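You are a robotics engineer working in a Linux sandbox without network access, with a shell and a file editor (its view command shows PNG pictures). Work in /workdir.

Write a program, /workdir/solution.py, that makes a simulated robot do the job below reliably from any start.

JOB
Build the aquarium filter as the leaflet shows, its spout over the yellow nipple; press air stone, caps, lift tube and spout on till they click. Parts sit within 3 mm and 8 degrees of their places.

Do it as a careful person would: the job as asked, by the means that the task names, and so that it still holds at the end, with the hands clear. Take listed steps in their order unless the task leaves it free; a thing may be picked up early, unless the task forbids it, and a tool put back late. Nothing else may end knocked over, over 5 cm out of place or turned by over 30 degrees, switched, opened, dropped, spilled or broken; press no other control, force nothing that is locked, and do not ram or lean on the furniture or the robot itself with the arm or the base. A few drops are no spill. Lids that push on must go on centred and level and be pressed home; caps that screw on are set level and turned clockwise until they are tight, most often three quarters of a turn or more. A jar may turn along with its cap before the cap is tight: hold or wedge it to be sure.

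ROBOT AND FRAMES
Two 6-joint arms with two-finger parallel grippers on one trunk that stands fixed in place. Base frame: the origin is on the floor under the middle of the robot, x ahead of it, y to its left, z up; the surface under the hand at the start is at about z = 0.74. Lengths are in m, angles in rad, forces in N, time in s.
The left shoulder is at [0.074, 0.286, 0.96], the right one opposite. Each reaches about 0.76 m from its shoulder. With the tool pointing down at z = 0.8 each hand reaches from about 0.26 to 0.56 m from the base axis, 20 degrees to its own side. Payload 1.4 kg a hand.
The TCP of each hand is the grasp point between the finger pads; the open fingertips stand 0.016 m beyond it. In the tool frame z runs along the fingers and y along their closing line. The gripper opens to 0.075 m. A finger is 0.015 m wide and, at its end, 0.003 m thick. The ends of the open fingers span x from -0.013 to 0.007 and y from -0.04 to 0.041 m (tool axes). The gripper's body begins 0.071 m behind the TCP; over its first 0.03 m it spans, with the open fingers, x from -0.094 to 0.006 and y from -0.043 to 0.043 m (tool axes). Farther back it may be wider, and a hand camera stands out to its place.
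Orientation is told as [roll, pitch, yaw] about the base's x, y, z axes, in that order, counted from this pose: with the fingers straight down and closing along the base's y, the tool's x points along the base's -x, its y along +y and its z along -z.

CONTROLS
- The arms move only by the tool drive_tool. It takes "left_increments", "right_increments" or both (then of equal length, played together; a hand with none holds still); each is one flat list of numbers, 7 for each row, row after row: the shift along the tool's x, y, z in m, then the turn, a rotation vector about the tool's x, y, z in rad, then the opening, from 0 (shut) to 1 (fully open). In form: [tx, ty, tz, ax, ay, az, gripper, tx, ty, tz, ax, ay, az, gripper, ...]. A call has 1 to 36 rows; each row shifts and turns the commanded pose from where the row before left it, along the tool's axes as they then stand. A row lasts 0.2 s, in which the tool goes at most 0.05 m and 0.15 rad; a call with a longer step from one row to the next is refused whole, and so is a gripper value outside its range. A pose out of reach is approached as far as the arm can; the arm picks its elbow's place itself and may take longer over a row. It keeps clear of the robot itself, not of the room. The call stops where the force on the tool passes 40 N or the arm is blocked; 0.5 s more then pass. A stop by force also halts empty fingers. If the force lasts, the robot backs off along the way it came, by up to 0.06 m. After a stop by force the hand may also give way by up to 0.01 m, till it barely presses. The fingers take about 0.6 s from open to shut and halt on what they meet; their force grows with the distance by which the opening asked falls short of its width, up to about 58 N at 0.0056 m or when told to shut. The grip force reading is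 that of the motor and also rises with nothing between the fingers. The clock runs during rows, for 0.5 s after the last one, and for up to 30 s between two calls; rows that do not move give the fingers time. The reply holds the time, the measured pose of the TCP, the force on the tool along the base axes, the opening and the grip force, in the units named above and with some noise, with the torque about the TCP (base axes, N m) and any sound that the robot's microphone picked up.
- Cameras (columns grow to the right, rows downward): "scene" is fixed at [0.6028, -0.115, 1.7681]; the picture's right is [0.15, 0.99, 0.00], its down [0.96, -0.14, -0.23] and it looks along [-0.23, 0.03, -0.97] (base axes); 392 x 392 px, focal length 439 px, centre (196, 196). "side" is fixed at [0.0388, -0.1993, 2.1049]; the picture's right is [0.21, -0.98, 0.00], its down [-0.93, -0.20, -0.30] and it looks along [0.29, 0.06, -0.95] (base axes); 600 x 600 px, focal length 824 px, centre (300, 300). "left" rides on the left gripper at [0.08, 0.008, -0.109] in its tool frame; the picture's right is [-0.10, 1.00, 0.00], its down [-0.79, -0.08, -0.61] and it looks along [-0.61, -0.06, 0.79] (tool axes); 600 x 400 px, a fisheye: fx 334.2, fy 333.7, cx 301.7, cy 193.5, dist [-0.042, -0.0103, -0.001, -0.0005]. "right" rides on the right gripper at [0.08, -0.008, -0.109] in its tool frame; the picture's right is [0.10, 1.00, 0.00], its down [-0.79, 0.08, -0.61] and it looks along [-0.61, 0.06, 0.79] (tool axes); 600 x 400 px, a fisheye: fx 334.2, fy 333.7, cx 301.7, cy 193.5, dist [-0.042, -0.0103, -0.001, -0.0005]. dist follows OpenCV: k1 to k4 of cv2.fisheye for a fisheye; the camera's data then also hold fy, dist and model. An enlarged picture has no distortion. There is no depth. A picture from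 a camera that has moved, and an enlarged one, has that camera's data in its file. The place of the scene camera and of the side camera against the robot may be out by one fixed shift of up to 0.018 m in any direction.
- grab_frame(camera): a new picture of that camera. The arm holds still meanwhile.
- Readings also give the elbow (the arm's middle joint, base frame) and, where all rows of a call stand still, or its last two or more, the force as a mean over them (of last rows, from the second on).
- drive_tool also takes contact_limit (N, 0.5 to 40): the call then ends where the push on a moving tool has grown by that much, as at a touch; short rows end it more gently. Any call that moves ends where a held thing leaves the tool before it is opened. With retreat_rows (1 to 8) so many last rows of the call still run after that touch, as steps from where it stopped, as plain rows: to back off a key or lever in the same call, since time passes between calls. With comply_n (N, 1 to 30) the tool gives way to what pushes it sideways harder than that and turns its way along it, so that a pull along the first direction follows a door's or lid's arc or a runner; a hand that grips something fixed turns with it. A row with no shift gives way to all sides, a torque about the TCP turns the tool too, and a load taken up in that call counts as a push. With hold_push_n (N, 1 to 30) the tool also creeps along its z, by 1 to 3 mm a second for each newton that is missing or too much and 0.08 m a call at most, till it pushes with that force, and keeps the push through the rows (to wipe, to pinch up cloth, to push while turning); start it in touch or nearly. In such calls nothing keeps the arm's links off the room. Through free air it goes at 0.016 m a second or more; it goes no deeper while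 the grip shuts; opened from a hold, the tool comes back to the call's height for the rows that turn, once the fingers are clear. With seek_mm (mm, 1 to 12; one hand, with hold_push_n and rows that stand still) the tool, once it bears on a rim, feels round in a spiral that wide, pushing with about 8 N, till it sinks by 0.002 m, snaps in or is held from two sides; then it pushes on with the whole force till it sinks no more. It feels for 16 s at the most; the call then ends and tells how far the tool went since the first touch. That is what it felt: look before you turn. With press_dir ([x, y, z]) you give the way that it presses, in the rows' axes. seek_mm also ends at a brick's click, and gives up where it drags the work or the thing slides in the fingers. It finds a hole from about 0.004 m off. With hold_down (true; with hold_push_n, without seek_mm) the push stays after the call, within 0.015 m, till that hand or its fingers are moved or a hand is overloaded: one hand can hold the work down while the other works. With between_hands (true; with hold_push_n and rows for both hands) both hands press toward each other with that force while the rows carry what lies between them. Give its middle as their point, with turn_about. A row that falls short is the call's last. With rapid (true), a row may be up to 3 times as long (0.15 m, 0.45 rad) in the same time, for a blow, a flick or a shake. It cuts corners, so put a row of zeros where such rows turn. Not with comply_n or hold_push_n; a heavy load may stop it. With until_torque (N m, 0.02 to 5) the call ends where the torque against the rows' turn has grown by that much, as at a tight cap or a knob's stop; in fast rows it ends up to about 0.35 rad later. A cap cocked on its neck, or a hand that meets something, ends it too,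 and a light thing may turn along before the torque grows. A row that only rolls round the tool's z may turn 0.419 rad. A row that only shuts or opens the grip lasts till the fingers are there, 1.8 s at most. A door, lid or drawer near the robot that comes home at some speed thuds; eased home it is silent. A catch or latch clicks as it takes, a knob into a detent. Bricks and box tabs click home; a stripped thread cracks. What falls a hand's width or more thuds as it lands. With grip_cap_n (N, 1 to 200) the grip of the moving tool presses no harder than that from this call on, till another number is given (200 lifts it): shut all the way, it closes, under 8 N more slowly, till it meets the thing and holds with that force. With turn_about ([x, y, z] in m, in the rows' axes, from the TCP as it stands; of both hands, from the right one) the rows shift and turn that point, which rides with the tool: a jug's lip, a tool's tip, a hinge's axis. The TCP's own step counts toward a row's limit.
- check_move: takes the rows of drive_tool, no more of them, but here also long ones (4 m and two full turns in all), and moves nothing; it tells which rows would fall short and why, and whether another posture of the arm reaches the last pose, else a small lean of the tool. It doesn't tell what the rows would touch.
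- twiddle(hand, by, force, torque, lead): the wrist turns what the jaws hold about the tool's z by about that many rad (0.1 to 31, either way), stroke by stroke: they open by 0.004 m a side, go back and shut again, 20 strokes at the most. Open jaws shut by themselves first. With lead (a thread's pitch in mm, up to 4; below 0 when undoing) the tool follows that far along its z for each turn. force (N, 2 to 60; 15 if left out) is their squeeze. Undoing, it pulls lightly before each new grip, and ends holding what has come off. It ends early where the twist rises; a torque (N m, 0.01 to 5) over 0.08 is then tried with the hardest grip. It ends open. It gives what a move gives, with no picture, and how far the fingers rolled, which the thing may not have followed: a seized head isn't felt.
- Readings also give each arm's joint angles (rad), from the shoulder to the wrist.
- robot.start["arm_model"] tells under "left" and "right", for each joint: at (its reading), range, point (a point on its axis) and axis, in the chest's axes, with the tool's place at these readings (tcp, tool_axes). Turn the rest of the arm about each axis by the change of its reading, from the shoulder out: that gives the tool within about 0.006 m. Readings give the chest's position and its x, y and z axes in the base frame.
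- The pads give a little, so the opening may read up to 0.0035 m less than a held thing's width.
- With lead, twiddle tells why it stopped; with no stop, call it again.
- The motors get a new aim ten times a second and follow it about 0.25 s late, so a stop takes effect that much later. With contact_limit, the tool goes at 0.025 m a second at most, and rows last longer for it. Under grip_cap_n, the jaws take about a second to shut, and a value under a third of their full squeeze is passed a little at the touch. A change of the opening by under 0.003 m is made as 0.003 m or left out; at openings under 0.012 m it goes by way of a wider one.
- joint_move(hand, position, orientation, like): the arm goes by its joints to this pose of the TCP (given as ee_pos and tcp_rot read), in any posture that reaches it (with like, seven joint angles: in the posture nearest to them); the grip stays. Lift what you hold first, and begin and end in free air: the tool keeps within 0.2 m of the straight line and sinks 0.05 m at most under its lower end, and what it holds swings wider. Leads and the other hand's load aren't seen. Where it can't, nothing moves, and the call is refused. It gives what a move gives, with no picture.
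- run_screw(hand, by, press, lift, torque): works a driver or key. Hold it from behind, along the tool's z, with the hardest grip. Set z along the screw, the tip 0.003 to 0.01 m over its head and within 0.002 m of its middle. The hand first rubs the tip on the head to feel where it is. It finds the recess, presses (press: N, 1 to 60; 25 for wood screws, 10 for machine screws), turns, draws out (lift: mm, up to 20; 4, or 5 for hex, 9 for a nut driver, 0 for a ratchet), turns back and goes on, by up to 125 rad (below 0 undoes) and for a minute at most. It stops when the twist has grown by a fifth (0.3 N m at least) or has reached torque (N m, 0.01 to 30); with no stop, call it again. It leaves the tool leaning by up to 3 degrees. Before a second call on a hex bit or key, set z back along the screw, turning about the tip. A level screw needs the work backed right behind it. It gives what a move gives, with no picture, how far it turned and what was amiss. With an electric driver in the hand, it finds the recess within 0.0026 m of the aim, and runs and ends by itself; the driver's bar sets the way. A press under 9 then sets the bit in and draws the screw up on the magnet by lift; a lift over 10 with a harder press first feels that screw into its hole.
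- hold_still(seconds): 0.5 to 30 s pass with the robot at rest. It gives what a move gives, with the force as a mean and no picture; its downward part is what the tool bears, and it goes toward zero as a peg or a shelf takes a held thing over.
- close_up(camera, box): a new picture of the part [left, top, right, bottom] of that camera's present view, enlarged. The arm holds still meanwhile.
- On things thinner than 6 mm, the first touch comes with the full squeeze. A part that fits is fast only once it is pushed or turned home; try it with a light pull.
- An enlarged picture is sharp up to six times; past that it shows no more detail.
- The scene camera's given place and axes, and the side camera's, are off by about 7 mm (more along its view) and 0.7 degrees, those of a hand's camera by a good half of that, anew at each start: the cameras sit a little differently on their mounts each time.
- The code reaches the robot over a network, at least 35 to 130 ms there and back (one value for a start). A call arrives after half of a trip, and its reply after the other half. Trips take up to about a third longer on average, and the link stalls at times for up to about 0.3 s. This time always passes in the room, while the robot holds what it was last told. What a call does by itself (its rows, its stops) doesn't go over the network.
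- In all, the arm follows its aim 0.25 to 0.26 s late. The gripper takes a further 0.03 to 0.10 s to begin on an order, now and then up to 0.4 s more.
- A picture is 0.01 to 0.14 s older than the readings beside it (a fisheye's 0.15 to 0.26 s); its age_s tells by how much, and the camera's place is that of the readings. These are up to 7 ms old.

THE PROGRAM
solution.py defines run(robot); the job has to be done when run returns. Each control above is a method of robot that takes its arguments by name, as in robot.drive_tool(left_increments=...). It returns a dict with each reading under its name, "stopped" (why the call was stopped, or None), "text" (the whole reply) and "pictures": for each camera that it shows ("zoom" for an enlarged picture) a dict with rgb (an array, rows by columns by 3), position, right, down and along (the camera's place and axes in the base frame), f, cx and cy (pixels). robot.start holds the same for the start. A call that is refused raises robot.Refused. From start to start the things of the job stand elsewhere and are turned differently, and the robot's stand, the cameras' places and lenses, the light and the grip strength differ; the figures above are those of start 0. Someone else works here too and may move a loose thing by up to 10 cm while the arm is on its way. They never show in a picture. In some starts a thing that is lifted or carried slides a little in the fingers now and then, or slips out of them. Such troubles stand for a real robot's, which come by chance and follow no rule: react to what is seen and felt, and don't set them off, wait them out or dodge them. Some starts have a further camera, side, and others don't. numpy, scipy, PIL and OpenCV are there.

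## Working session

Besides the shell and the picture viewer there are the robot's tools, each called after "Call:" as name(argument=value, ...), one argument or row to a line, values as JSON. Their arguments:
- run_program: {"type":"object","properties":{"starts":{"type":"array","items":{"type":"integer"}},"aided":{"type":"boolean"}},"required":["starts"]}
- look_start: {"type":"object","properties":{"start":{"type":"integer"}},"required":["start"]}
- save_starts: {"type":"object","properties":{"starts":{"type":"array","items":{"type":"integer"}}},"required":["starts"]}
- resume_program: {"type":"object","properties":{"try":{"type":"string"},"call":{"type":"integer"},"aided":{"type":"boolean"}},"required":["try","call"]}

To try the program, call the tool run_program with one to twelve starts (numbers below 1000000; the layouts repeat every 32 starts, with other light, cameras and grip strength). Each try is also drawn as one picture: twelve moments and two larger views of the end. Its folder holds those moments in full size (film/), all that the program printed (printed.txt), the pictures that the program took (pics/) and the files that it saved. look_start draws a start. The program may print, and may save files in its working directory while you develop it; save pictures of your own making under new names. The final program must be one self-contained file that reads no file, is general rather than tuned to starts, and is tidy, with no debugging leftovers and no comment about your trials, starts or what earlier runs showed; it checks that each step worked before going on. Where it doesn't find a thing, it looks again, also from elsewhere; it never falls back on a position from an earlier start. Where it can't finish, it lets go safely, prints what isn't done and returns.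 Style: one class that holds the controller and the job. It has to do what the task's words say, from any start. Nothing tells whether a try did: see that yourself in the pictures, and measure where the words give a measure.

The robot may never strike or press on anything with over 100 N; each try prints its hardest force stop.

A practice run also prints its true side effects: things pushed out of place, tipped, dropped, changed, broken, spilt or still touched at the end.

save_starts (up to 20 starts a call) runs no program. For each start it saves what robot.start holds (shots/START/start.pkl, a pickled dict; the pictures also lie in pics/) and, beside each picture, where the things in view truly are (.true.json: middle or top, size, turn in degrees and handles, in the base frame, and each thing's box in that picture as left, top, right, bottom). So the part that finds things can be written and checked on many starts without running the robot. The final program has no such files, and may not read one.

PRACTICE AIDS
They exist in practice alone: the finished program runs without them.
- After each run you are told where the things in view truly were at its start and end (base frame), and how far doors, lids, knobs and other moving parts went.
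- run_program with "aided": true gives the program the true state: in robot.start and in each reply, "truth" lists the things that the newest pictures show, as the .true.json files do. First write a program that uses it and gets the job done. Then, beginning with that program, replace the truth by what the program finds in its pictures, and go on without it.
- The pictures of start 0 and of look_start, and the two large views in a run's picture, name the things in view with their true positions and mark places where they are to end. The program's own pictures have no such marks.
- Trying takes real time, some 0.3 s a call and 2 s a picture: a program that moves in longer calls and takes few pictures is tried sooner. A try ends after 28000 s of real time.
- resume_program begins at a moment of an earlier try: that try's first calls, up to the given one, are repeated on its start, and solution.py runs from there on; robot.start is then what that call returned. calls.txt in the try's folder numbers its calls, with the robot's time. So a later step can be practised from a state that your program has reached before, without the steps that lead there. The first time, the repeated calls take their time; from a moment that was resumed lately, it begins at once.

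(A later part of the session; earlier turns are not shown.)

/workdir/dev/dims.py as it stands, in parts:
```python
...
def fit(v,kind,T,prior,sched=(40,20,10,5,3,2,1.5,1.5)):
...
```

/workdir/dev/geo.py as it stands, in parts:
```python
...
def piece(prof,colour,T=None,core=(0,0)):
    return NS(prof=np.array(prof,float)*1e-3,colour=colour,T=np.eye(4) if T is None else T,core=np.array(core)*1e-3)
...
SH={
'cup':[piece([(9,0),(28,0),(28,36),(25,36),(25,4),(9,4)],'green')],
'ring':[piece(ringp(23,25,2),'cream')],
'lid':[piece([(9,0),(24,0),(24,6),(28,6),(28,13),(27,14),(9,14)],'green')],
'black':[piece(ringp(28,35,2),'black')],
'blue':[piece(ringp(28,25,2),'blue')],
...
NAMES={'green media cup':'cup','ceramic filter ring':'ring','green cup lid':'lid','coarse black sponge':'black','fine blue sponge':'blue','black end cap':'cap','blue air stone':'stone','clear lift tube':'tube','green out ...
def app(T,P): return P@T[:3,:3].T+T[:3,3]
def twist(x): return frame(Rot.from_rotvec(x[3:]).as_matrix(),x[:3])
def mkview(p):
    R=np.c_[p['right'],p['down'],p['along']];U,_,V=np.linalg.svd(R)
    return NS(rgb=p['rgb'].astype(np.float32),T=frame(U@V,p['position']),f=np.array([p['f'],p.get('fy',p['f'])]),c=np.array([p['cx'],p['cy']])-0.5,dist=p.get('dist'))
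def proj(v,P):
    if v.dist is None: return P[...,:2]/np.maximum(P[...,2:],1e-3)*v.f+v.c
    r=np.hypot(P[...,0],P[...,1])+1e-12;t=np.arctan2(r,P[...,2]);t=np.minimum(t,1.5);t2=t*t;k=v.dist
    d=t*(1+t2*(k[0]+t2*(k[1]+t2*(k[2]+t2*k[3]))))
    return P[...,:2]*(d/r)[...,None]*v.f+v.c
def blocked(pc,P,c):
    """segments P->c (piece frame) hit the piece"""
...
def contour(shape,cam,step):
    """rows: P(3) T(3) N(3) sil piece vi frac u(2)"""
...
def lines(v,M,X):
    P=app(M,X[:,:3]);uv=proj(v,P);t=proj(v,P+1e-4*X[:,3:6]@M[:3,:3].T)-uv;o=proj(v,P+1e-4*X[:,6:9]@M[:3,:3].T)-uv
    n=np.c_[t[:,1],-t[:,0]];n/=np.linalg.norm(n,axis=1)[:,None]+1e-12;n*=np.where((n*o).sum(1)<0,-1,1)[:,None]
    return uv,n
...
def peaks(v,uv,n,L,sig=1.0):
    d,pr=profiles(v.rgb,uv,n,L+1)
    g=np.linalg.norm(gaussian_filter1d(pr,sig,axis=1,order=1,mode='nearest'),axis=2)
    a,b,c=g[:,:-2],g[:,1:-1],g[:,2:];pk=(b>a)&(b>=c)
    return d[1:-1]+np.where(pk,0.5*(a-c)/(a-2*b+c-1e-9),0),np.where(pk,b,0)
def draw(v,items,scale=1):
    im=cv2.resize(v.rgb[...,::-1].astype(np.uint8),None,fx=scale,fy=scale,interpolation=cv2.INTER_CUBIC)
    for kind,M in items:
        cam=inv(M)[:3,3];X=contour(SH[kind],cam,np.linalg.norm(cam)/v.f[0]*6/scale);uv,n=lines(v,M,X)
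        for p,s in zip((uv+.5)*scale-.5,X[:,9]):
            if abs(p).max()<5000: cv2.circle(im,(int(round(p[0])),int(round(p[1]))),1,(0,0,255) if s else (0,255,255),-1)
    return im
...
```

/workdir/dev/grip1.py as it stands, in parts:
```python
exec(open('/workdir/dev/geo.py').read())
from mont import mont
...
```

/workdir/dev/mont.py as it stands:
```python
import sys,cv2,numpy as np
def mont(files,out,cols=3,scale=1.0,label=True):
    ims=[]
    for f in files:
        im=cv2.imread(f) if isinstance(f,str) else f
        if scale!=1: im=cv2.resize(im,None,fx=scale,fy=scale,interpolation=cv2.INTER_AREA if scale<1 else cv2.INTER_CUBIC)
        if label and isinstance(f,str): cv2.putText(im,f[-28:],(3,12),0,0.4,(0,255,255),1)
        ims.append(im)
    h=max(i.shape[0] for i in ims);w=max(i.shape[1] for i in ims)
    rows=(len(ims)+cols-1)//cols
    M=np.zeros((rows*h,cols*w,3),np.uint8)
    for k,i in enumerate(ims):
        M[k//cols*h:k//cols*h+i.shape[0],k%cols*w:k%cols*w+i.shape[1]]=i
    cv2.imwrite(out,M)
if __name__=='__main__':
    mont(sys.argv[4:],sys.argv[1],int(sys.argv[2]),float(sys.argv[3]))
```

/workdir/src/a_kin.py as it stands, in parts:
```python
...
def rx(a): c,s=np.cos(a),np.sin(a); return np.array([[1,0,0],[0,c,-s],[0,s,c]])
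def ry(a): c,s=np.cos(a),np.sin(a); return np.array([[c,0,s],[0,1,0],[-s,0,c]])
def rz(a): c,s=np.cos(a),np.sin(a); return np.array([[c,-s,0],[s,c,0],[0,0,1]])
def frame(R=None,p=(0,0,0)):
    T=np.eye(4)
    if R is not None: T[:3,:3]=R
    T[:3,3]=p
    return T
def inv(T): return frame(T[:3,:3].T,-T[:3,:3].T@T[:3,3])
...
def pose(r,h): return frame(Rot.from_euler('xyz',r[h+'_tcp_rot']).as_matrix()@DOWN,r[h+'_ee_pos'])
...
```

View /tmp/m1.png

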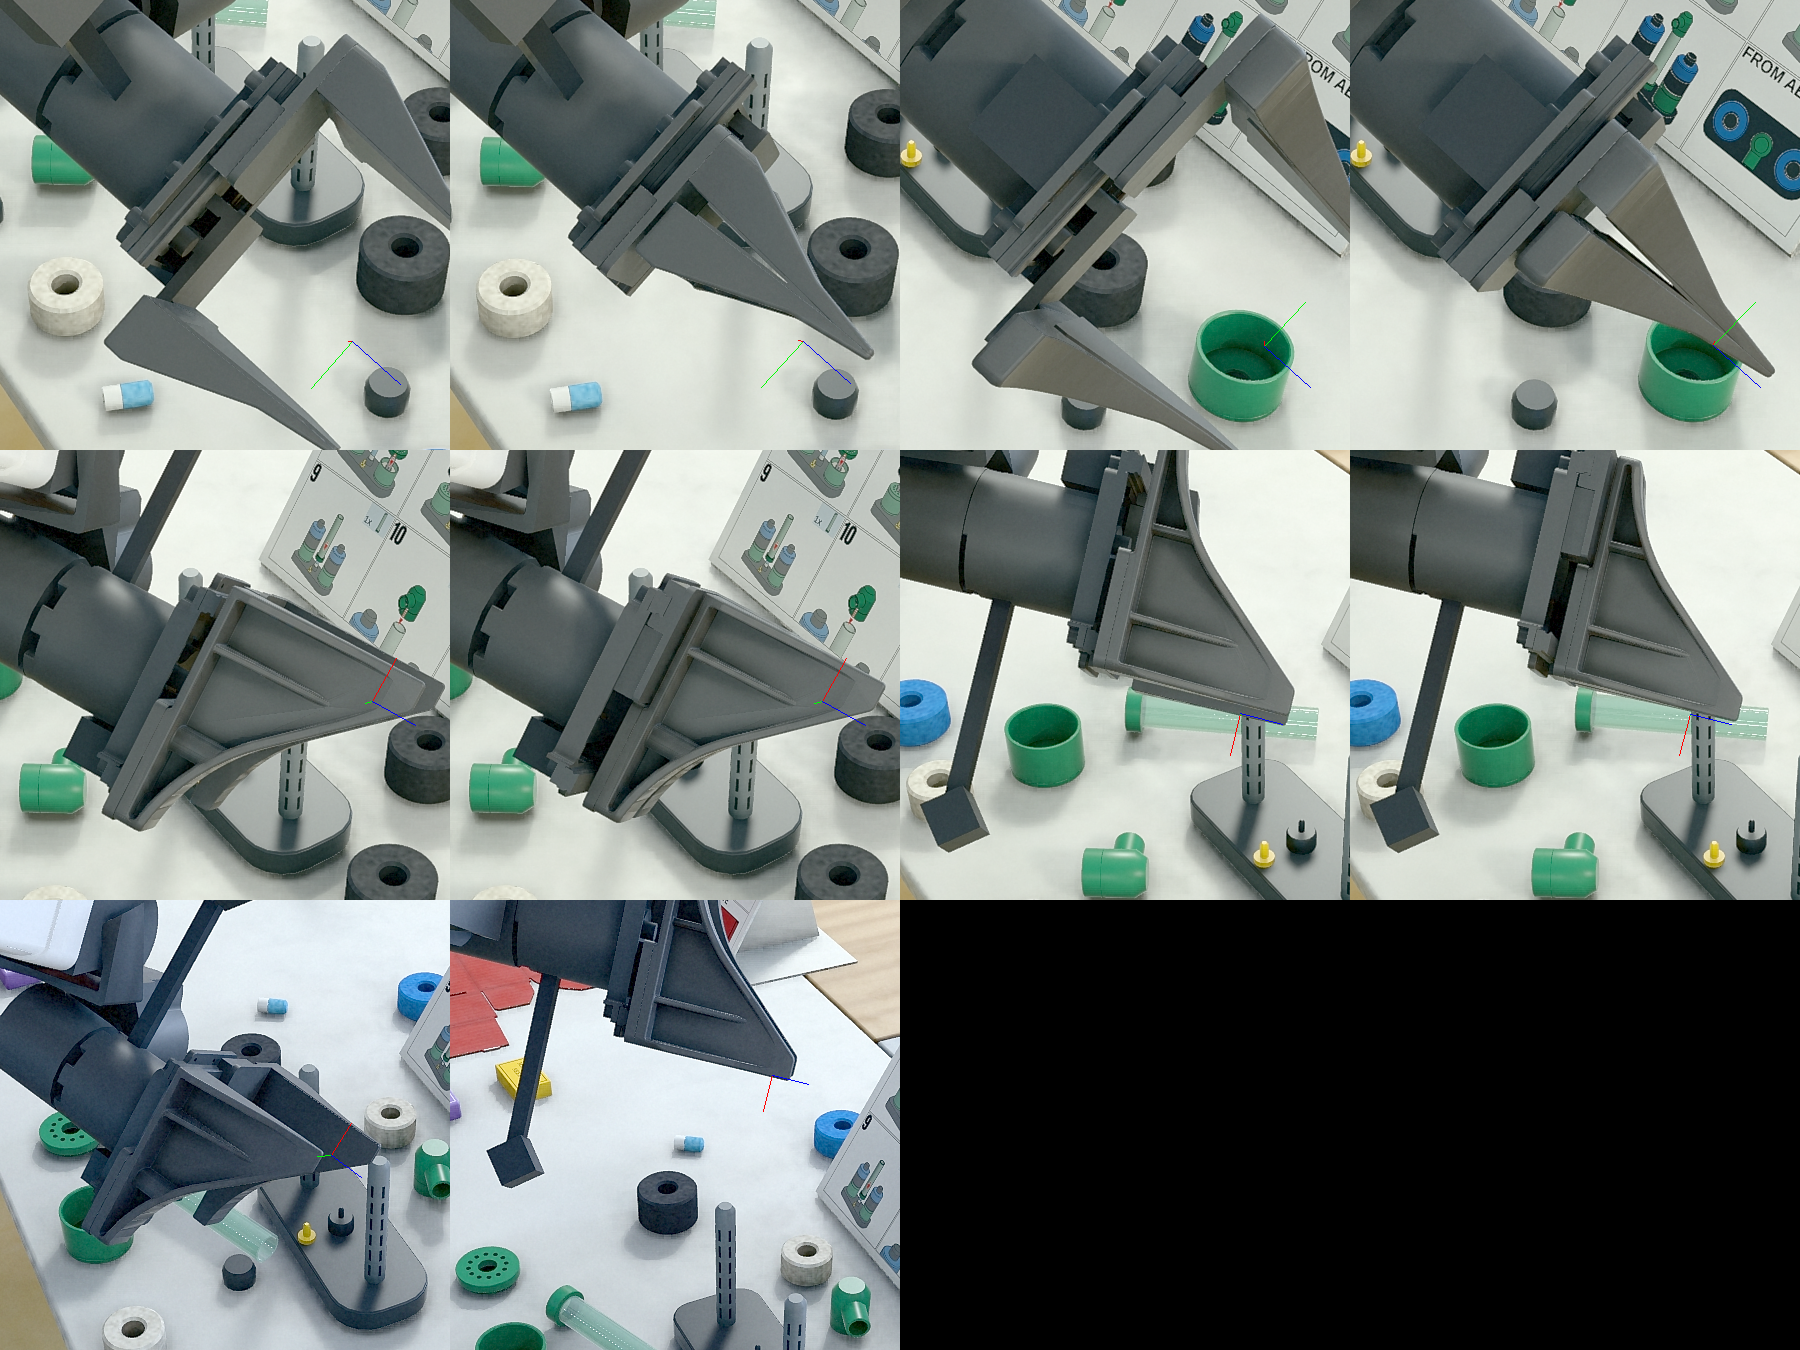

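```bash
cd /workdir; cat > dev/dims3.py <<'E'
exec(open('/workdir/dev/dims.py').read().split("if __name__")[0])
D=dict(cup_r=27.7,cup_h=36,cup_ri=25.2,cup_c=1,cup_f=4,cup_hole=9.5,
 ring_r=23,ring_h=25,ring_c=2,ring_hole=9.3,ring_hc=1.5,
 lid_r=28,lid_h=14,lid_c=1,lid_r0=24,lid_h0=6,lid_hole=9.3,
 black_r=28,black_h=35,black_c=2,blue_r=28,blue_h=25,blue_c=2,blue_hole=9,blue_hc=1.5,
 cap_r=13.2,cap_h=17,cap_h1=12.5,cap_r1=11,
 stone_r0=6.8,stone_h0=11,stone_r=7,stone_h=29,stone_c=2,stone_hole=2.1,stone_hc=1,
 tube_r0=17,tube_h0=12,tube_r=13,tube_h=145,tube_hole=11.2,tube_hc=1,tube_ri=11.5,
 spout_r=16.5,spout_h=42,spout_h1=34,spout_r1=11,spout_hole=13,spout_hc=1,spout_nz=25,spout_nr=10,spout_nl=35.5,spout_ni=7.5,
 base_a=95,base_b=40,base_r=25,base_h=20,base_c=1.5,base_px=55,base_pr=8,base_ph=137,base_ph1=133,base_pr1=5,base_br=11,base_bh=34,base_bc=1.5,base_nr=2,base_nh=44,base_yy=30,base_yr=7,base_yh=24,base_yr1=2.8,base_yh1=37)
def shapes(d):
    d=NS(**d)
    def rp(r,h,c,hole,hc): return [(hole+hc,0),(r-c,0),(r,c),(r,h-c),(r-c,h),(hole+hc,h),(hole,h-hc),(hole,hc)]
    post=[(0,d.base_h),(d.base_pr,d.base_h),(d.base_pr,d.base_ph1),(d.base_pr1,d.base_ph),(0,d.base_ph)]
    return {
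'cup':[piece([(d.cup_hole,0),(d.cup_r-d.cup_c,0),(d.cup_r,d.cup_c),(d.cup_r,d.cup_h),(d.cup_ri,d.cup_h),(d.cup_ri,d.cup_f),(d.cup_hole,d.cup_f)],'green')],
'ring':[piece(rp(d.ring_r,d.ring_h,d.ring_c,d.ring_hole,d.ring_hc),'cream')],
'lid':[piece([(d.lid_hole,0),(d.lid_r0,0),(d.lid_r0,d.lid_h0),(d.lid_r,d.lid_h0),(d.lid_r,d.lid_h-d.lid_c),(d.lid_r-d.lid_c,d.lid_h),(d.lid_hole,d.lid_h)],'green')],
'black':[piece(rp(d.black_r,d.black_h,d.black_c,d.blue_hole,d.blue_hc),'black')],
'blue':[piece(rp(d.blue_r,d.blue_h,d.blue_c,d.blue_hole,d.blue_hc),'blue')],
'cap':[piece([(8.3,0),(d.cap_r,0),(d.cap_r,d.cap_h1),(d.cap_r1,d.cap_h),(0,d.cap_h),(0,13),(8.3,13)],'black')],
'stone':[piece([(d.stone_hole+d.stone_hc,0),(d.stone_r0,0),(d.stone_r0,d.stone_h0),(d.stone_hole,d.stone_h0),(d.stone_hole,d.stone_hc)],'white'),piece([(0,d.stone_h0),(d.stone_r,d.stone_h0),(d.stone_r,d.stone_h-d.stone_c),(d.stone_r-d.stone_c,d.stone_h),(0,d.stone_h)],'sky')],
'tube':[piece([(d.tube_hole+d.tube_hc,0),(d.tube_r0,0),(d.tube_r0,d.tube_h0),(d.tube_hole,d.tube_h0),(d.tube_hole,d.tube_hc)],'green'),piece([(d.tube_ri,d.tube_h0),(d.tube_r,d.tube_h0),(d.tube_r,d.tube_h),(d.tube_ri,d.tube_h)],'clear')],
'spout':[piece([(d.spout_hole+d.spout_hc,0),(d.spout_r,0),(d.spout_r,d.spout_h1),(d.spout_r1,d.spout_h),(0,d.spout_h),(0,14),(d.spout_hole,14),(d.spout_hole,d.spout_hc)],'green'),piece([(d.spout_ni,10),(d.spout_nr,10),(d.spout_nr,d.spout_nl),(d.spout_ni,d.spout_nl)],'green',frame(rx(-np.pi/2),(0,0,d.spout_nz*1e-3)))],
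'base':[piece([(0,0),(d.base_r-d.base_c,0),(d.base_r,d.base_c),(d.base_r,d.base_h-d.base_c),(d.base_r-d.base_c,d.base_h),(0,d.base_h)],'black',None,(d.base_a-d.base_r,d.base_b-d.base_r)),
        piece(post,'grey',frame(None,(d.base_px*1e-3,0,0))),piece(post,'grey',frame(None,(-d.base_px*1e-3,0,0))),
        piece([(0,d.base_h),(d.base_br,d.base_h),(d.base_br,d.base_bh-d.base_bc),(d.base_br-d.base_bc,d.base_bh),(d.base_nr,d.base_bh),(d.base_nr,d.base_nh-.8),(d.base_nr-.8,d.base_nh),(0,d.base_nh)],'black'),
        piece([(0,d.base_h),(d.base_yr,d.base_h),(d.base_yr,d.base_yh),(d.base_yr1,d.base_yh),(d.base_yr1,d.base_yh1-1.2),(d.base_yr1-1.2,d.base_yh1),(0,d.base_yh1)],'yellow',frame(None,(0,-d.base_yy*1e-3,0)))]}
def tpose(t):
    kind=NAMES[t['name']];y=np.radians(t['yaw']);tl=np.radians(t['tilt']);out=[]
    for R in ([np.eye(3)] if not tl else [rx(tl),rx(-tl),ry(tl),ry(-tl)] if kind!='spout' else [ry(a*tl)@rz(b) for a in(1,-1) for b in(.27,-.27)]+[rx(a*tl)@rz(b+c) for a in(1,-1) for b in(.27,-.27) for c in(1.57,-1.57)]):
        R=rz(y)@R;T=frame(R,np.array(t['centre'])-R@[0,0.0095 if kind=='spout' else 0,t['size'][2]/2])
        if not tl: T[2,3]=.74
        out.append(T)
    return kind,out
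if __name__=='__main__':
  SH.update(shapes(D));obs=[]
  for run,s in((3,21),(3,3),(3,29),(6,16),(6,27),(6,23),(6,11)):
    Z=[(t,z) for t,z in pickle.load(open(f'runs/00{run}_start{s}/zooms.pkl','rb')) if t and t['name'] in NAMES];found=[]
    for t,z in Z:
        v=mkview(z);best=None
        g=np.linalg.norm(np.stack([cv2.Sobel(cv2.GaussianBlur(v.rgb,(0,0),2),-1,a,1-a) for a in(0,1)],-1),axis=(2,3));g=cv2.GaussianBlur(np.minimum(g,30),(0,0),2);gp=np.pad(g,700)
        kind,Ts=tpose(t)
        for T in Ts:
            M=inv(v.T)@T;X=contour(SH[kind],inv(M)[:3,3],0.002);uv=np.round(proj(v,app(M,X[:,:3]))).astype(int).clip(-450,1050)
            sc=sum(gp[y+500:y+901,x+500:x+901] for x,y in uv)/len(uv);k=np.unravel_index(sc.argmax(),sc.shape)
            if best is None or sc.max()>best[0]: best=(sc.max(),T,proj(v,M[:3,3])+np.array(k[::-1])-200)
        found.append((kind,v,z,best[1],best[2]))
    from scipy.optimize import least_squares
    def res(x): return np.concatenate([(proj(v,(inv(v.T@twist(x))@T)[:3,3])-uv)/v.f[0]*2000 for _,v,_,T,uv in found]+[x/.05])
    x0=np.r_[np.median(res(np.zeros(6))[:-6].reshape(-1,2),0)/2000*.9,0,0,0,0]
    x=least_squares(res,least_squares(res,x0,loss='cauchy',f_scale=6,x_scale=.01).x,loss='cauchy',x_scale=.01).x;e=np.linalg.norm(res(x)[:-6].reshape(-1,2),axis=1);print(s,x,(e<2.5).sum(),len(e))
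    for (kind,v,z,T,uv),ee in zip(found,e):
        if ee>5: continue
        v.T=v.T@twist(x);a=.1 if T[2,2]<.9 else .0005;pr=np.array([.0003,.0003,.0001 if a<.1 else .0005,a,a,max(a,.01)])
        T1,q=fit(v,kind,T,pr,(6,4,3,2))
        if q>.2: obs.append(NS(s=s,kind=kind,v=v,T=T1,T0=T,pr=pr,tot=np.r_[T1[:3,3]-T[:3,3],0,0,0]))
  for kind in SH:
    keys=[k for k in D if k.startswith(kind)];O=[o for o in obs if o.kind==kind];nk=len(keys);D0=dict(D)
    for s in(5,4,3,3,2,2,2,1.5,1.5,1.2,1.2,1,1):
        H=np.zeros((nk+6*len(O),)*2);b=np.zeros(len(H));H[:nk,:nk]=np.eye(nk)*4;b[:nk]=[4*(D0[k]-D[k]) for k in keys]
        alts=[shapes({**D,k:D[k]+.01})[kind] for k in keys]
        for j,o in enumerate(O):
            v=o.v;T=o.T;M=inv(v.T)@T;cam=inv(M)[:3,3];X=contour(SH[kind],cam,np.linalg.norm(cam)/v.f[0]*4);uv,n=lines(v,M,X)
            d,g=peaks(v,uv,n,int(2*s+2),1.0);w=(g*g/(g*g+16))**2*np.exp(-d*d/2/s/s);k=w.argmax(1);i=np.arange(len(k));d=d[i,k];w=w[i,k]*((uv>5)&(uv<595)).all(1)*.3
            def pts(sh):
                P=np.zeros((len(X),3))
                for k,pc in enumerate(sh):
                    m=X[:,10]==k;vi=X[m,11].astype(int);fr=X[m,12:13];rzz=pc.prof[vi]*(1-fr)+np.roll(pc.prof,-1,0)[vi]*fr;u=X[m,13:15]
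                    P[m]=app(pc.T,np.c_[np.sign(u)*pc.core+u*rzz[:,:1],rzz[:,1]])
                return P
            P0=pts(SH[kind]);J=[((proj(v,app(M,X[:,:3]+pts(a)-P0))-uv)*n).sum(1)/.01 for a in alts]
            W=app(T,X[:,:3]);c=T[:3,3]
            for e in np.eye(6)*1e-5: J.append(((proj(v,app(inv(v.T),W+e[:3]+np.cross(e[3:],W-c)))-uv)*n).sum(1)/1e-5)
            J=np.array(J).T;ix=np.r_[:nk,nk+6*j:nk+6*j+6];H[np.ix_(ix,ix)]+=J.T@(J*w[:,None]);b[ix]+=J.T@(w*d);ix=ix[nk:];H[ix,ix]+=1/o.pr**2;b[ix]-=o.tot/o.pr**2
        x=np.linalg.solve(H,b)
        for k,dx in zip(keys,x): D[k]+=dx
        for j,o in enumerate(O):
            y=x[nk+6*j:nk+6*j+6];o.tot+=y;c=o.T[:3,3].copy();o.T=frame(None,c)@twist(y)@frame(None,-c)@o.T
        SH.update(shapes(D))
    sd=np.sqrt(np.diag(np.linalg.inv(H)))
    print(kind,len(O),' '.join(f'{k.split("_")[1]}={D[k]:.2f}({e:.2f})' for k,e in zip(keys,sd)))
    if kind in('spout','tube','stone'):
        for o in O: print('   ',o.T[2].round(4))
  pickle.dump((D,{o.s:o.v.T for o in obs}),open('/tmp/dims3.pkl','wb'))
E
python3 dev/dims3.py
```

```text
21 [0.0078 0.021  0.0078 0.0003 0.0107 0.0016] 10 16
3 [-0.0003  0.0196 -0.0005 -0.0046  0.0019 -0.0003] 14 16
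29 [0.0071 0.0138 0.0186 0.0065 0.0037 0.0024] 10 16
16 [-0.0052  0.0051  0.0093  0.0039  0.0015 -0.0002] 12 19
27 [-0.0025  0.0093  0.0038  0.0013  0.0066  0.001 ] 12 19
23 [ 0.0025  0.0088  0.0047 -0.0021 -0.0037  0.0012] 15 19
11 [-0.0091  0.0108 -0.0032  0.002  -0.008  -0.0006] 17 19
cup 13 r=27.87(0.01) h=35.39(0.07) ri=25.08(0.01) c=0.28(0.08) f=4.07(0.10) hole=8.53(0.03)
ring 12 r=22.99(0.01) h=24.97(0.04) c=2.02(0.02) hole=8.61(0.02) hc=2.01(0.02)
lid 13 r=27.94(0.01) h=13.64(0.07) c=0.43(0.02) r0=22.85(0.09) h0=6.03(0.08) hole=8.60(0.02)
black 11 r=27.93(0.01) h=35.02(0.04) c=1.99(0.02)
blue 12 r=27.95(0.01) h=24.95(0.04) c=2.00(0.02) hole=8.62(0.02) hc=2.01(0.02)
cap 13 r=13.20(0.02) h=16.68(0.05) h1=11.12(0.10) r1=10.97(0.02)
stone 6 r0=7.01(0.03) h0=10.43(0.05) r=7.17(0.03) h=28.51(0.07) c=1.85(0.09) hole=2.43(0.08) hc=1.01(0.08)
    [ 0.9994 -0.0002  0.0336  0.7466]
    [0.9997 0.0003 0.026  0.7468]
    [0.9997 0.0001 0.0234 0.7465]
    [ 0.9995 -0.0002  0.0309  0.7467]
    [ 1.     -0.     -0.0056  0.7471]
    [0.9995 0.0005 0.031  0.7472]
tube 4 r0=16.71(0.06) h0=11.64(0.11) r=12.32(0.04) h=144.82(0.13) hole=10.80(0.10) hc=1.42(0.12) ri=11.84(0.15)
    [-0.9993  0.0002 -0.0373  0.7573]
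    [-0.9995 -0.0001 -0.0323  0.7574]
    [-0.9994 -0.     -0.0343  0.7574]
    [-0.9997  0.0002 -0.0241  0.7575]
spout 5 r=16.13(0.03) h=41.90(0.06) h1=34.22(0.09) r1=10.72(0.08) hole=13.05(0.05) hc=1.47(0.04) nz=25.80(0.06) nr=10.33(0.03) nl=35.76(0.06) ni=8.10(0.07)
    [-0.9856 -0.1682 -0.0155  0.7567]
    [-0.9835 -0.1807  0.0014  0.7566]
    [-0.9832 -0.1811  0.0216  0.7573]
    [-0.9842 -0.1771  0.0084  0.7567]
    [-0.988  -0.154   0.01    0.7569]
base 13 a=94.79(0.04) b=39.64(0.02) r=24.39(0.13) h=21.23(0.06) c=1.10(0.02) px=59.72(0.03) pr=8.03(0.01) ph=138.49(0.07) ph1=134.07(0.12) pr1=5.22(0.04) br=10.46(0.03) bh=33.14(0.07) bc=1.35(0.04) nr=2.13(0.03) nh=42.25(0.12) yy=30.02(0.03) yr=7.04(0.03) yh=25.26(0.07) yr1=2.95(0.03) yh1=37.11(0.09)
```

```bash
cd /workdir; cat > dev/grip2.py <<'E'
exec(open('/workdir/dev/geo.py').read())
from mont import mont
D,VT=pickle.load(open('/tmp/dims3.pkl','rb'))
ims=[]
for ax,sg,o,T,r,z in pickle.load(open(f'runs/006_start16/grip.pkl','rb')):
    if (ax,sg,o) not in((1,1,0),(0,1,0),(0,1,1),(1,-1,0)): continue
    v=mkview(z);M=inv(VT[16])@T
    S=4;a=np.arange(-110*S,(110 if o or sg<0 else 60)*S)/S*1e-3;b=np.arange(-150*S,30*S)/S*1e-3;A,B=np.meshgrid(a,b)
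    P=np.stack([A,0*A,B],-1) if ax==1 else np.stack([0*A+.006,A,B],-1)
    uv=proj(v,app(M,P)).astype(np.float32);im=cv2.remap(z['rgb'][...,::-1],uv[...,0],uv[...,1],cv2.INTER_CUBIC);im=(255*(im/255.)**0.6).astype(np.uint8)
    for k in range(-150,120,10):
        for j in range(-150,30,10):
            cv2.circle(im,((k+110)*S,(j+150)*S),2 if k%50==0 and j%50==0 else 1,(0,0,255),-1)
        if k%20==0: cv2.putText(im,str(k),((k+110)*S-10,12),0,.4,(0,0,255));cv2.putText(im,str(k),(0,(k+150)*S+4),0,.4,(0,0,255))
    ims.append(im)
cv2.imwrite('/tmp/m1.png',np.vstack([np.hstack(ims[:2]),np.hstack(ims[2:][::-1])]))
E
python3 dev/grip2.py
```

```text
(no output)
```

View /tmp/m1.png

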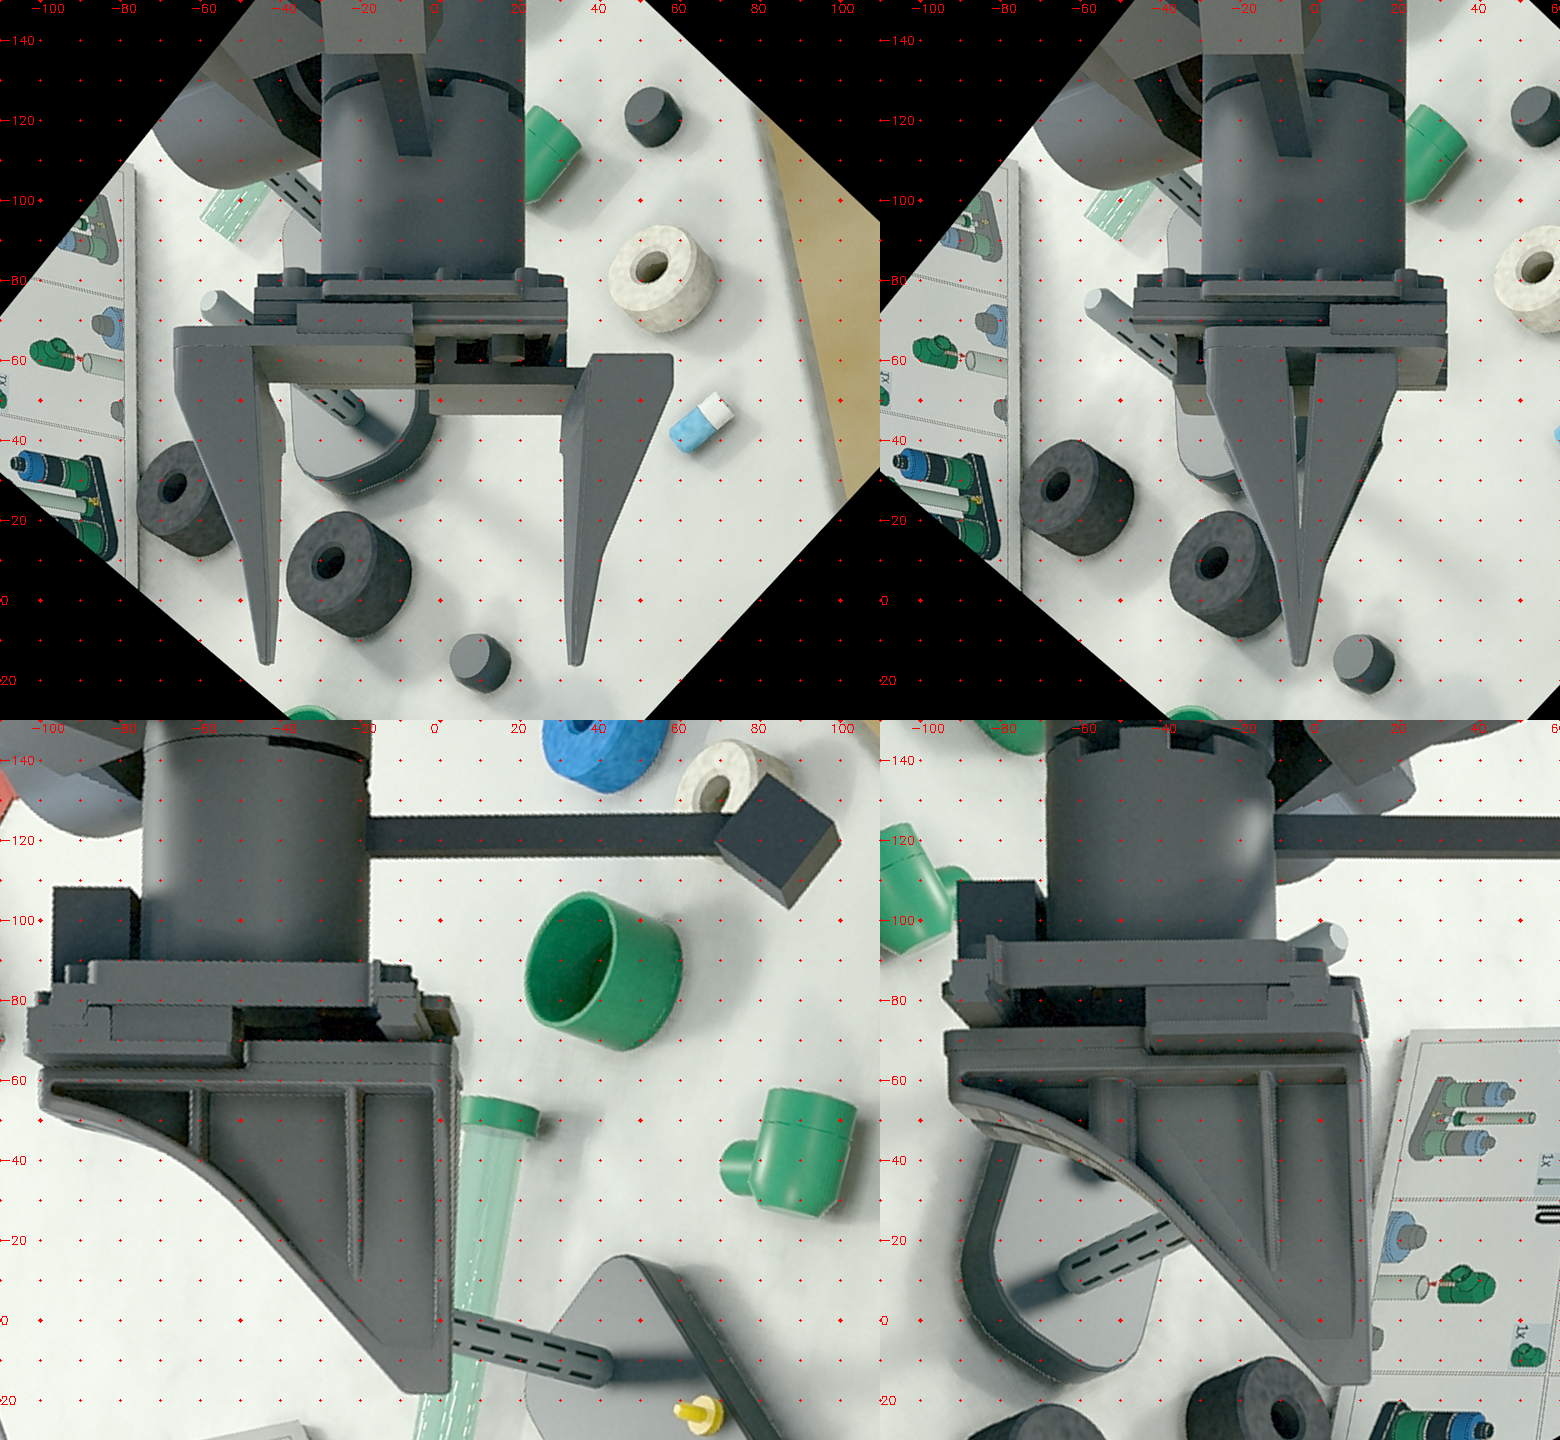

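```bash
cd /workdir; cat > dev/geo2.py <<'E'
exec(open('/workdir/dev/dims3.py').read().split("if __name__=='__main__':\n  SH")[0])
from scipy.spatial import ConvexHull
D,_=pickle.load(open('/tmp/dims3.pkl','rb'))
D.update(cup_r=28,cup_h=35.5,cup_ri=25,base_a=95,base_b=40,base_r=25,base_h=21.5,base_px=60,base_ph=139,base_ph1=134.5,base_bh=33.5,base_nh=42.5,base_yh=25.5,base_yh1=37.5,lid_r=28,black_r=28,blue_r=28)
SH.update(shapes(D))
def gripper(w,grow=0.):
    hulls=[]
    for s in(1,-1):
        for pts in([(6.5,16,2),(-5,16,2),(6.5,-12,8.5),(-30,-12,8.5)],[(6.5,-12,8.5),(-30,-12,8.5),(-55,-36,17),(6.5,-52,23),(6.5,-68,23),(-55,-68,23),(-55,-52,23)],[(-55,-36,17),(-92,-52,23),(-92,-68,23),(-55,-68,23),(-55,-52,23)]):
            hulls.append([(x,s*(w*500+y),z) for x,z,t in pts for y in(0,t)])
    hulls.append([(x,y,z) for x in(-94,7) for y in(-45,45) for z in(-62,-92)])
    hulls.append([(x,y,z) for x in(-73,-15) for y in(-29,29) for z in(-90,-200)])
    return [ConvexHull(np.array(h)*1e-3).equations-[0,0,0,grow] for h in hulls]
def hullblocked(E,P,c):
    a=P@E[:,:3].T+E[:,3];b=c@E[:,:3].T+E[:,3];t=a/(a-b+1e-15)
    return ~((a>0)&(b>0)).any(1)&(np.where((a>0)&(b<=0),t,0).max(1)<np.where((a<=0)&(b>0),t,1).min(1))
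def scene_pts(v,things,tool,G,px=4):
    out=[];C=v.T[:3,3];h,w=v.rgb.shape[:2]
    for k,(kind,T) in enumerate(things):
        cam=app(inv(T),C);X=contour(SH[kind],cam,np.linalg.norm(cam)/v.f[0]*px);X[:,:3]=app(T,X[:,:3]);X[:,3:6]=X[:,3:6]@T[:3,:3].T;X[:,6:9]=X[:,6:9]@T[:3,:3].T
        out.append(np.c_[X,np.full(len(X),k)])
    X=np.concatenate(out);Pc=app(inv(v.T),X[:,:3]);uv=proj(v,Pc);X=X[(uv>4).all(1)&(uv<[w-5,h-5]).all(1)&(Pc[:,2]>.02)&(np.linalg.norm(uv-v.c,axis=1)<335)]
    hid=np.zeros(len(X),bool)
    for k,(kind,T) in enumerate(things):
        for pc in SH[kind]:
            Ti=inv(T@pc.T);P=app(Ti,X[:,:3]);c=app(Ti,C);m=np.array([0,0,pc.prof[:,1].mean()]);d=P-c;d/=np.linalg.norm(d,axis=1)[:,None]
            near=(np.linalg.norm(np.cross(d,m-c),axis=1)<np.hypot(pc.prof[:,0].max()+pc.core.sum(),np.ptp(pc.prof[:,1])))&(X[:,-1]!=k)
            if near.any(): hid[near]|=blocked(pc,P[near],c)
    for E in G: hid|=hullblocked(E,app(inv(tool),X[:,:3]),app(inv(tool),C))
    return X[~hid]
E
cat > dev/campose.py <<'E'
exec(open('/workdir/dev/geo2.py').read())
import sys
s=sys.argv[1]
st,log=pickle.load(open(f'runs/005_start{s}/log.pkl','rb'))
things=[]
for t in {(t['name'],tuple(t['centre'])):t for t in st['truth']}.values():
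    if t['name'] in NAMES and t['tilt']==0: k,Ts=tpose(t);things.append((k,Ts[0]))
G=gripper(.075,.004);out=[];ims=[]
for h,Tc,r,pic in log:
    v=mkview(pic);T0=v.T.copy();X0=inv(T0)@pose(r,h)
    b=cv2.GaussianBlur(v.rgb,(0,0),1.5);gx,gy=cv2.Sobel(b,-1,1,0)/8,cv2.Sobel(b,-1,0,1)/8
    gs=[np.pad(cv2.GaussianBlur(np.minimum(np.linalg.norm(gx*np.cos(a)+gy*np.sin(a),axis=2),20)-.7*np.minimum(np.linalg.norm(gx*np.sin(a)-gy*np.cos(a),axis=2),20),(0,0),1.5),60) for a in np.arange(8)*np.pi/8]
    best=None
    for roll in np.arange(-.09,.1,.03):
        v.T=T0@frame(rz(roll));X=scene_pts(v,things,v.T@X0,G);X=X[X[:,9]>0]
        if len(X)<50: continue
        uv,n=lines(v,inv(v.T),X);o=np.round(np.arctan2(n[:,1],n[:,0])/(np.pi/8)).astype(int)%8
        sc=sum(gs[k][y+20:y+101,x+20:x+101] for (x,y),k in zip(np.round(uv).astype(int),o))/len(X);k=np.array(np.unravel_index(sc.argmax(),sc.shape))-40
        if best is None or sc.max()>best[0]: best=(sc.max(),v.T@twist([0,0,0,k[0]/334,-k[1]/334,0]))
    if best is None: continue
    v.T=best[1];tot=np.zeros(6);pr=np.array([.005]*3+[.03]*3)
    for sg in(6,6,4,4,4,3,3,2,2,2,1.5,1.5,1,1,1,1,1,1):
        X=scene_pts(v,things,v.T@X0,G,3);X=X[X[:,9]>0];uv,n=lines(v,inv(v.T),X);P=app(inv(v.T),X[:,:3])
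        d,g=peaks(v,uv,n,int(2*sg+2),.8);w=(g*g/(g*g+100))**2*np.exp(-d*d/2/sg/sg);k=w.argmax(1);i=np.arange(len(k));d=d[i,k];w=w[i,k]
        J=np.array([((proj(v,P-e[:3]-np.cross(e[3:],P))-uv)*n).sum(1)/1e-5 for e in np.eye(6)*1e-5]).T
        H=J.T@(J*w[:,None])+np.diag(1/pr**2);x=np.linalg.solve(H,J.T@(w*d)-tot/pr**2);tot+=x;v.T=v.T@twist(x)
    rms=np.sqrt((w*d*d).sum()/w.sum());sd=np.sqrt(np.diag(np.linalg.inv(H)))*rms
    A=T0@X0;B=v.T@X0
    print(h[0],len(X),'%.2f %.2f'%(w.mean(),rms),'sd',(sd[:3]*1e3).max().round(2),'dTCP',((B-A)[:3,3]*1e3).round(1),'rot',np.degrees(Rot.from_matrix(B[:3,:3]@A[:3,:3].T).as_rotvec()).round(2))
    out.append((h,Tc,r,T0,v.T.copy(),H/rms**2,w.mean()))
    ims.append(draw(v,[(k,inv(v.T)@T) for k,T in things]))
pickle.dump(out,open(f'/tmp/cam{s}.pkl','wb'));mont(ims[::9],f'/tmp/m{s}.png',3)
E
(python3 dev/campose.py 21 > /tmp/o21 &  python3 dev/campose.py 0; wait; awk 'NR%4==0' /tmp/o21)
```

```text
l 749 0.60 0.55 sd 0.36 dTCP [-2.1  2.   5.7] rot [-0.24  0.58 -1.12]
l 531 0.59 0.55 sd 0.29 dTCP [-2.1  5.2  2.5] rot [ 0.53 -0.29 -1.02]
l 666 0.59 0.52 sd 0.42 dTCP [-0.9  0.5  3.9] rot [-0.25  0.43 -1.25]
l 595 0.57 0.55 sd 0.43 dTCP [-4.6  3.9 -0.1] rot [ 1.08 -0.02 -1.06]
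l 566 0.58 0.55 sd 0.71 dTCP [-3.2 -1.7  4.7] rot [-0.02  0.65 -0.9 ]
l 769 0.59 0.52 sd 0.35 dTCP [-2.7 -1.   5.2] rot [ 0.11  0.71 -1.11]
l 604 0.58 0.54 sd 0.28 dTCP [-3.5  3.5  2.3] rot [ 0.78 -0.11 -1.22]
l 557 0.64 0.51 sd 0.38 dTCP [0.8 5.4 5.4] rot [-0.47 -0.6  -0.61]
l 823 0.61 0.53 sd 0.38 dTCP [-4.9  2.4  1.3] rot [ 0.93  0.7  -1.12]
l 747 0.59 0.55 sd 0.36 dTCP [-2.5  2.   5.4] rot [ 0.   -0.22 -1.1 ]
l 554 0.50 0.57 sd 0.42 dTCP [-3.9  1.3  3.9] rot [ 0.6   0.67 -1.09]
l 801 0.59 0.57 sd 0.38 dTCP [-3.7  2.7  3.7] rot [ 0.31  0.16 -1.5 ]
l 669 0.58 0.52 sd 0.35 dTCP [-3.4  1.5  3.7] rot [ 0.53  0.54 -1.05]
l 674 0.61 0.57 sd 0.46 dTCP [-4.2  2.7  3.7] rot [ 0.03 -0.43 -1.25]
l 663 0.56 0.61 sd 0.33 dTCP [-4.7  4.7  0.1] rot [ 1.26 -0.03 -1.32]
l 762 0.59 0.56 sd 0.37 dTCP [-2.9  2.   3.8] rot [ 0.17  0.21 -1.22]
l 485 0.55 0.53 sd 0.45 dTCP [-1.3  0.8  1.9] rot [ 0.29  0.85 -0.65]
l 511 0.60 0.57 sd 0.39 dTCP [-1.2  2.8  3.6] rot [ 0.29  0.69 -1.34]
l 663 0.64 0.50 sd 0.22 dTCP [-2.3  5.  -0.6] rot [ 1.21  0.38 -1.27]
l 817 0.60 0.58 sd 0.26 dTCP [-6.3  3.9  1.4] rot [ 0.93 -0.08 -1.51]
l 616 0.57 0.51 sd 0.26 dTCP [-0.3  4.6  2.4] rot [ 0.55  0.23 -1.01]
l 583 0.62 0.57 sd 0.29 dTCP [-3.   3.1  2.5] rot [ 0.34  0.12 -1.33]
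l 509 0.61 0.54 sd 0.31 dTCP [-1.5  5.2  1.2] rot [ 0.76  0.34 -1.06]
l 564 0.55 0.52 sd 0.32 dTCP [0.  1.6 1. ] rot [ 0.35  0.84 -0.64]
l 878 0.60 0.58 sd 0.2 dTCP [-3.   6.5 -1.5] rot [ 1.57  0.21 -1.17]
l 555 0.61 0.55 sd 0.23 dTCP [-1.3  3.1  3.5] rot [-0.39 -0.53 -0.96]
r 735 0.69 0.37 sd 0.16 dTCP [-4.6 -9.1  4.1] rot [-1.1  -5.28  0.64]
r 732 0.67 0.43 sd 0.18 dTCP [-6.4 -1.8  5.1] rot [-1.17 -5.04  1.21]
r 451 0.61 0.41 sd 0.57 dTCP [-3.5 -1.8 12.6] rot [-0.64 -4.6   0.89]
r 622 0.67 0.38 sd 0.33 dTCP [-6.6  0.5  9. ] rot [ 0.02 -4.99  0.66]
r 299 0.77 0.43 sd 0.3 dTCP [-8.2  6.1  9.2] rot [ 0.04 -4.8   1.  ]
r 551 0.72 0.37 sd 0.16 dTCP [-6.6 -0.7  9.9] rot [ 0.6  -4.88  0.46]
r 782 0.69 0.39 sd 0.18 dTCP [-7.   1.3  8. ] rot [-0.55 -5.1   1.03]
r 709 0.68 0.41 sd 0.21 dTCP [-10.5   8.1   9.5] rot [ 1.41 -4.37  0.79]
r 664 0.73 0.39 sd 0.22 dTCP [-3.9 -5.9 10.6] rot [-0.99 -5.01  0.9 ]
r 609 0.65 0.40 sd 0.33 dTCP [-10.1   6.5   8.6] rot [ 1.32 -4.49  0.68]
r 75 0.81 0.41 sd 1.61 dTCP [ 1.3  5.8 11.5] rot [ 1.68 -2.15  0.83]
r 632 0.69 0.41 sd 0.33 dTCP [-7.2  2.6  8.5] rot [ 0.55 -5.    0.89]
r 769 0.70 0.37 sd 0.2 dTCP [-6.8  2.8  5.9] rot [ 0.22 -5.07  1.09]
r 581 0.65 0.39 sd 0.37 dTCP [-7.9  7.1  7. ] rot [ 1.31 -4.39  0.8 ]
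r 701 0.71 0.40 sd 0.2 dTCP [-3.6 -2.4 10.9] rot [-0.12 -4.93  0.94]
r 201 0.61 0.63 sd 0.55 dTCP [-12.   -2.7  11.1] rot [ 0.35 -3.1  -0.45]
r 986 0.71 0.41 sd 0.11 dTCP [-12.1  11.4   7.8] rot [ 1.98 -3.97  0.78]
r 614 0.71 0.35 sd 0.16 dTCP [-5.5  1.   6.2] rot [-1.4  -4.8   0.95]
r 705 0.72 0.40 sd 0.14 dTCP [-5.8 -3.   9.9] rot [-0.48 -5.06  0.66]
r 895 0.72 0.38 sd 0.1 dTCP [-12.2  11.7   6.2] rot [ 2.1  -3.91  0.82]
r 752 0.69 0.40 sd 0.13 dTCP [-7.8 -0.6  8.9] rot [ 0.16 -5.1   0.76]
r 903 0.69 0.39 sd 0.12 dTCP [-14.7  13.4   5.2] rot [ 2.59 -3.28  0.79]
r 513 0.64 0.33 sd 0.17 dTCP [-6.8  3.6  9.2] rot [ 1.05 -4.52  1.03]
r 863 0.73 0.36 sd 0.12 dTCP [-13.    8.1  11.3] rot [ 1.78 -4.2   0.64]
r 908 0.74 0.39 sd 0.12 dTCP [-16.5  15.3   4. ] rot [ 2.67 -2.95  0.67]
r 715 0.71 0.43 sd 0.16 dTCP [ -8.1 -12.    9. ] rot [-2.87 -4.35  0.83]
l 665 0.63 0.54 sd 0.41 dTCP [-4.9  1.6 -4.5] rot [-0.43  1.29  2.76]
l 656 0.65 0.54 sd 0.37 dTCP [-5.4 -2.2 -0.4] rot [-0.63  0.95  3.01]
l 658 0.65 0.53 sd 0.3 dTCP [-4.6  7.7 -0.5] rot [-0.03  2.7   2.43]
l 651 0.65 0.52 sd 0.28 dTCP [-7.4  3.3 -0.9] rot [-0.32  2.11  2.65]
l 717 0.62 0.51 sd 0.17 dTCP [-6.5  2.  -2.4] rot [-0.47  1.27  2.76]
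l 855 0.61 0.59 sd 0.19 dTCP [-4.2  1.9 -6.5] rot [-0.57  1.71  1.97]
r 691 0.63 0.45 sd 0.21 dTCP [  1.7  -5.3 -11.3] rot [ 0.97  5.02 -1.04]
r 695 0.67 0.49 sd 0.28 dTCP [  7.2 -16.3  -6.7] rot [-0.87  4.35 -2.21]
r 587 0.60 0.50 sd 0.4 dTCP [  6.  -15.8 -11.3] rot [-1.23  4.45 -1.42]
r 889 0.67 0.50 sd 0.28 dTCP [  8.9 -17.7 -10.4] rot [-1.46  4.21 -1.58]
r 569 0.61 0.52 sd 0.29 dTCP [  6.7 -14.2  -2.4] rot [-0.59  3.85 -2.94]
r 623 0.69 0.46 sd 0.2 dTCP [  3.7 -11.2  -8.5] rot [-0.44  4.58 -1.52]
r 539 0.67 0.44 sd 0.21 dTCP [  4.3 -11.3  -6. ] rot [-1.04  4.57 -1.9 ]
```

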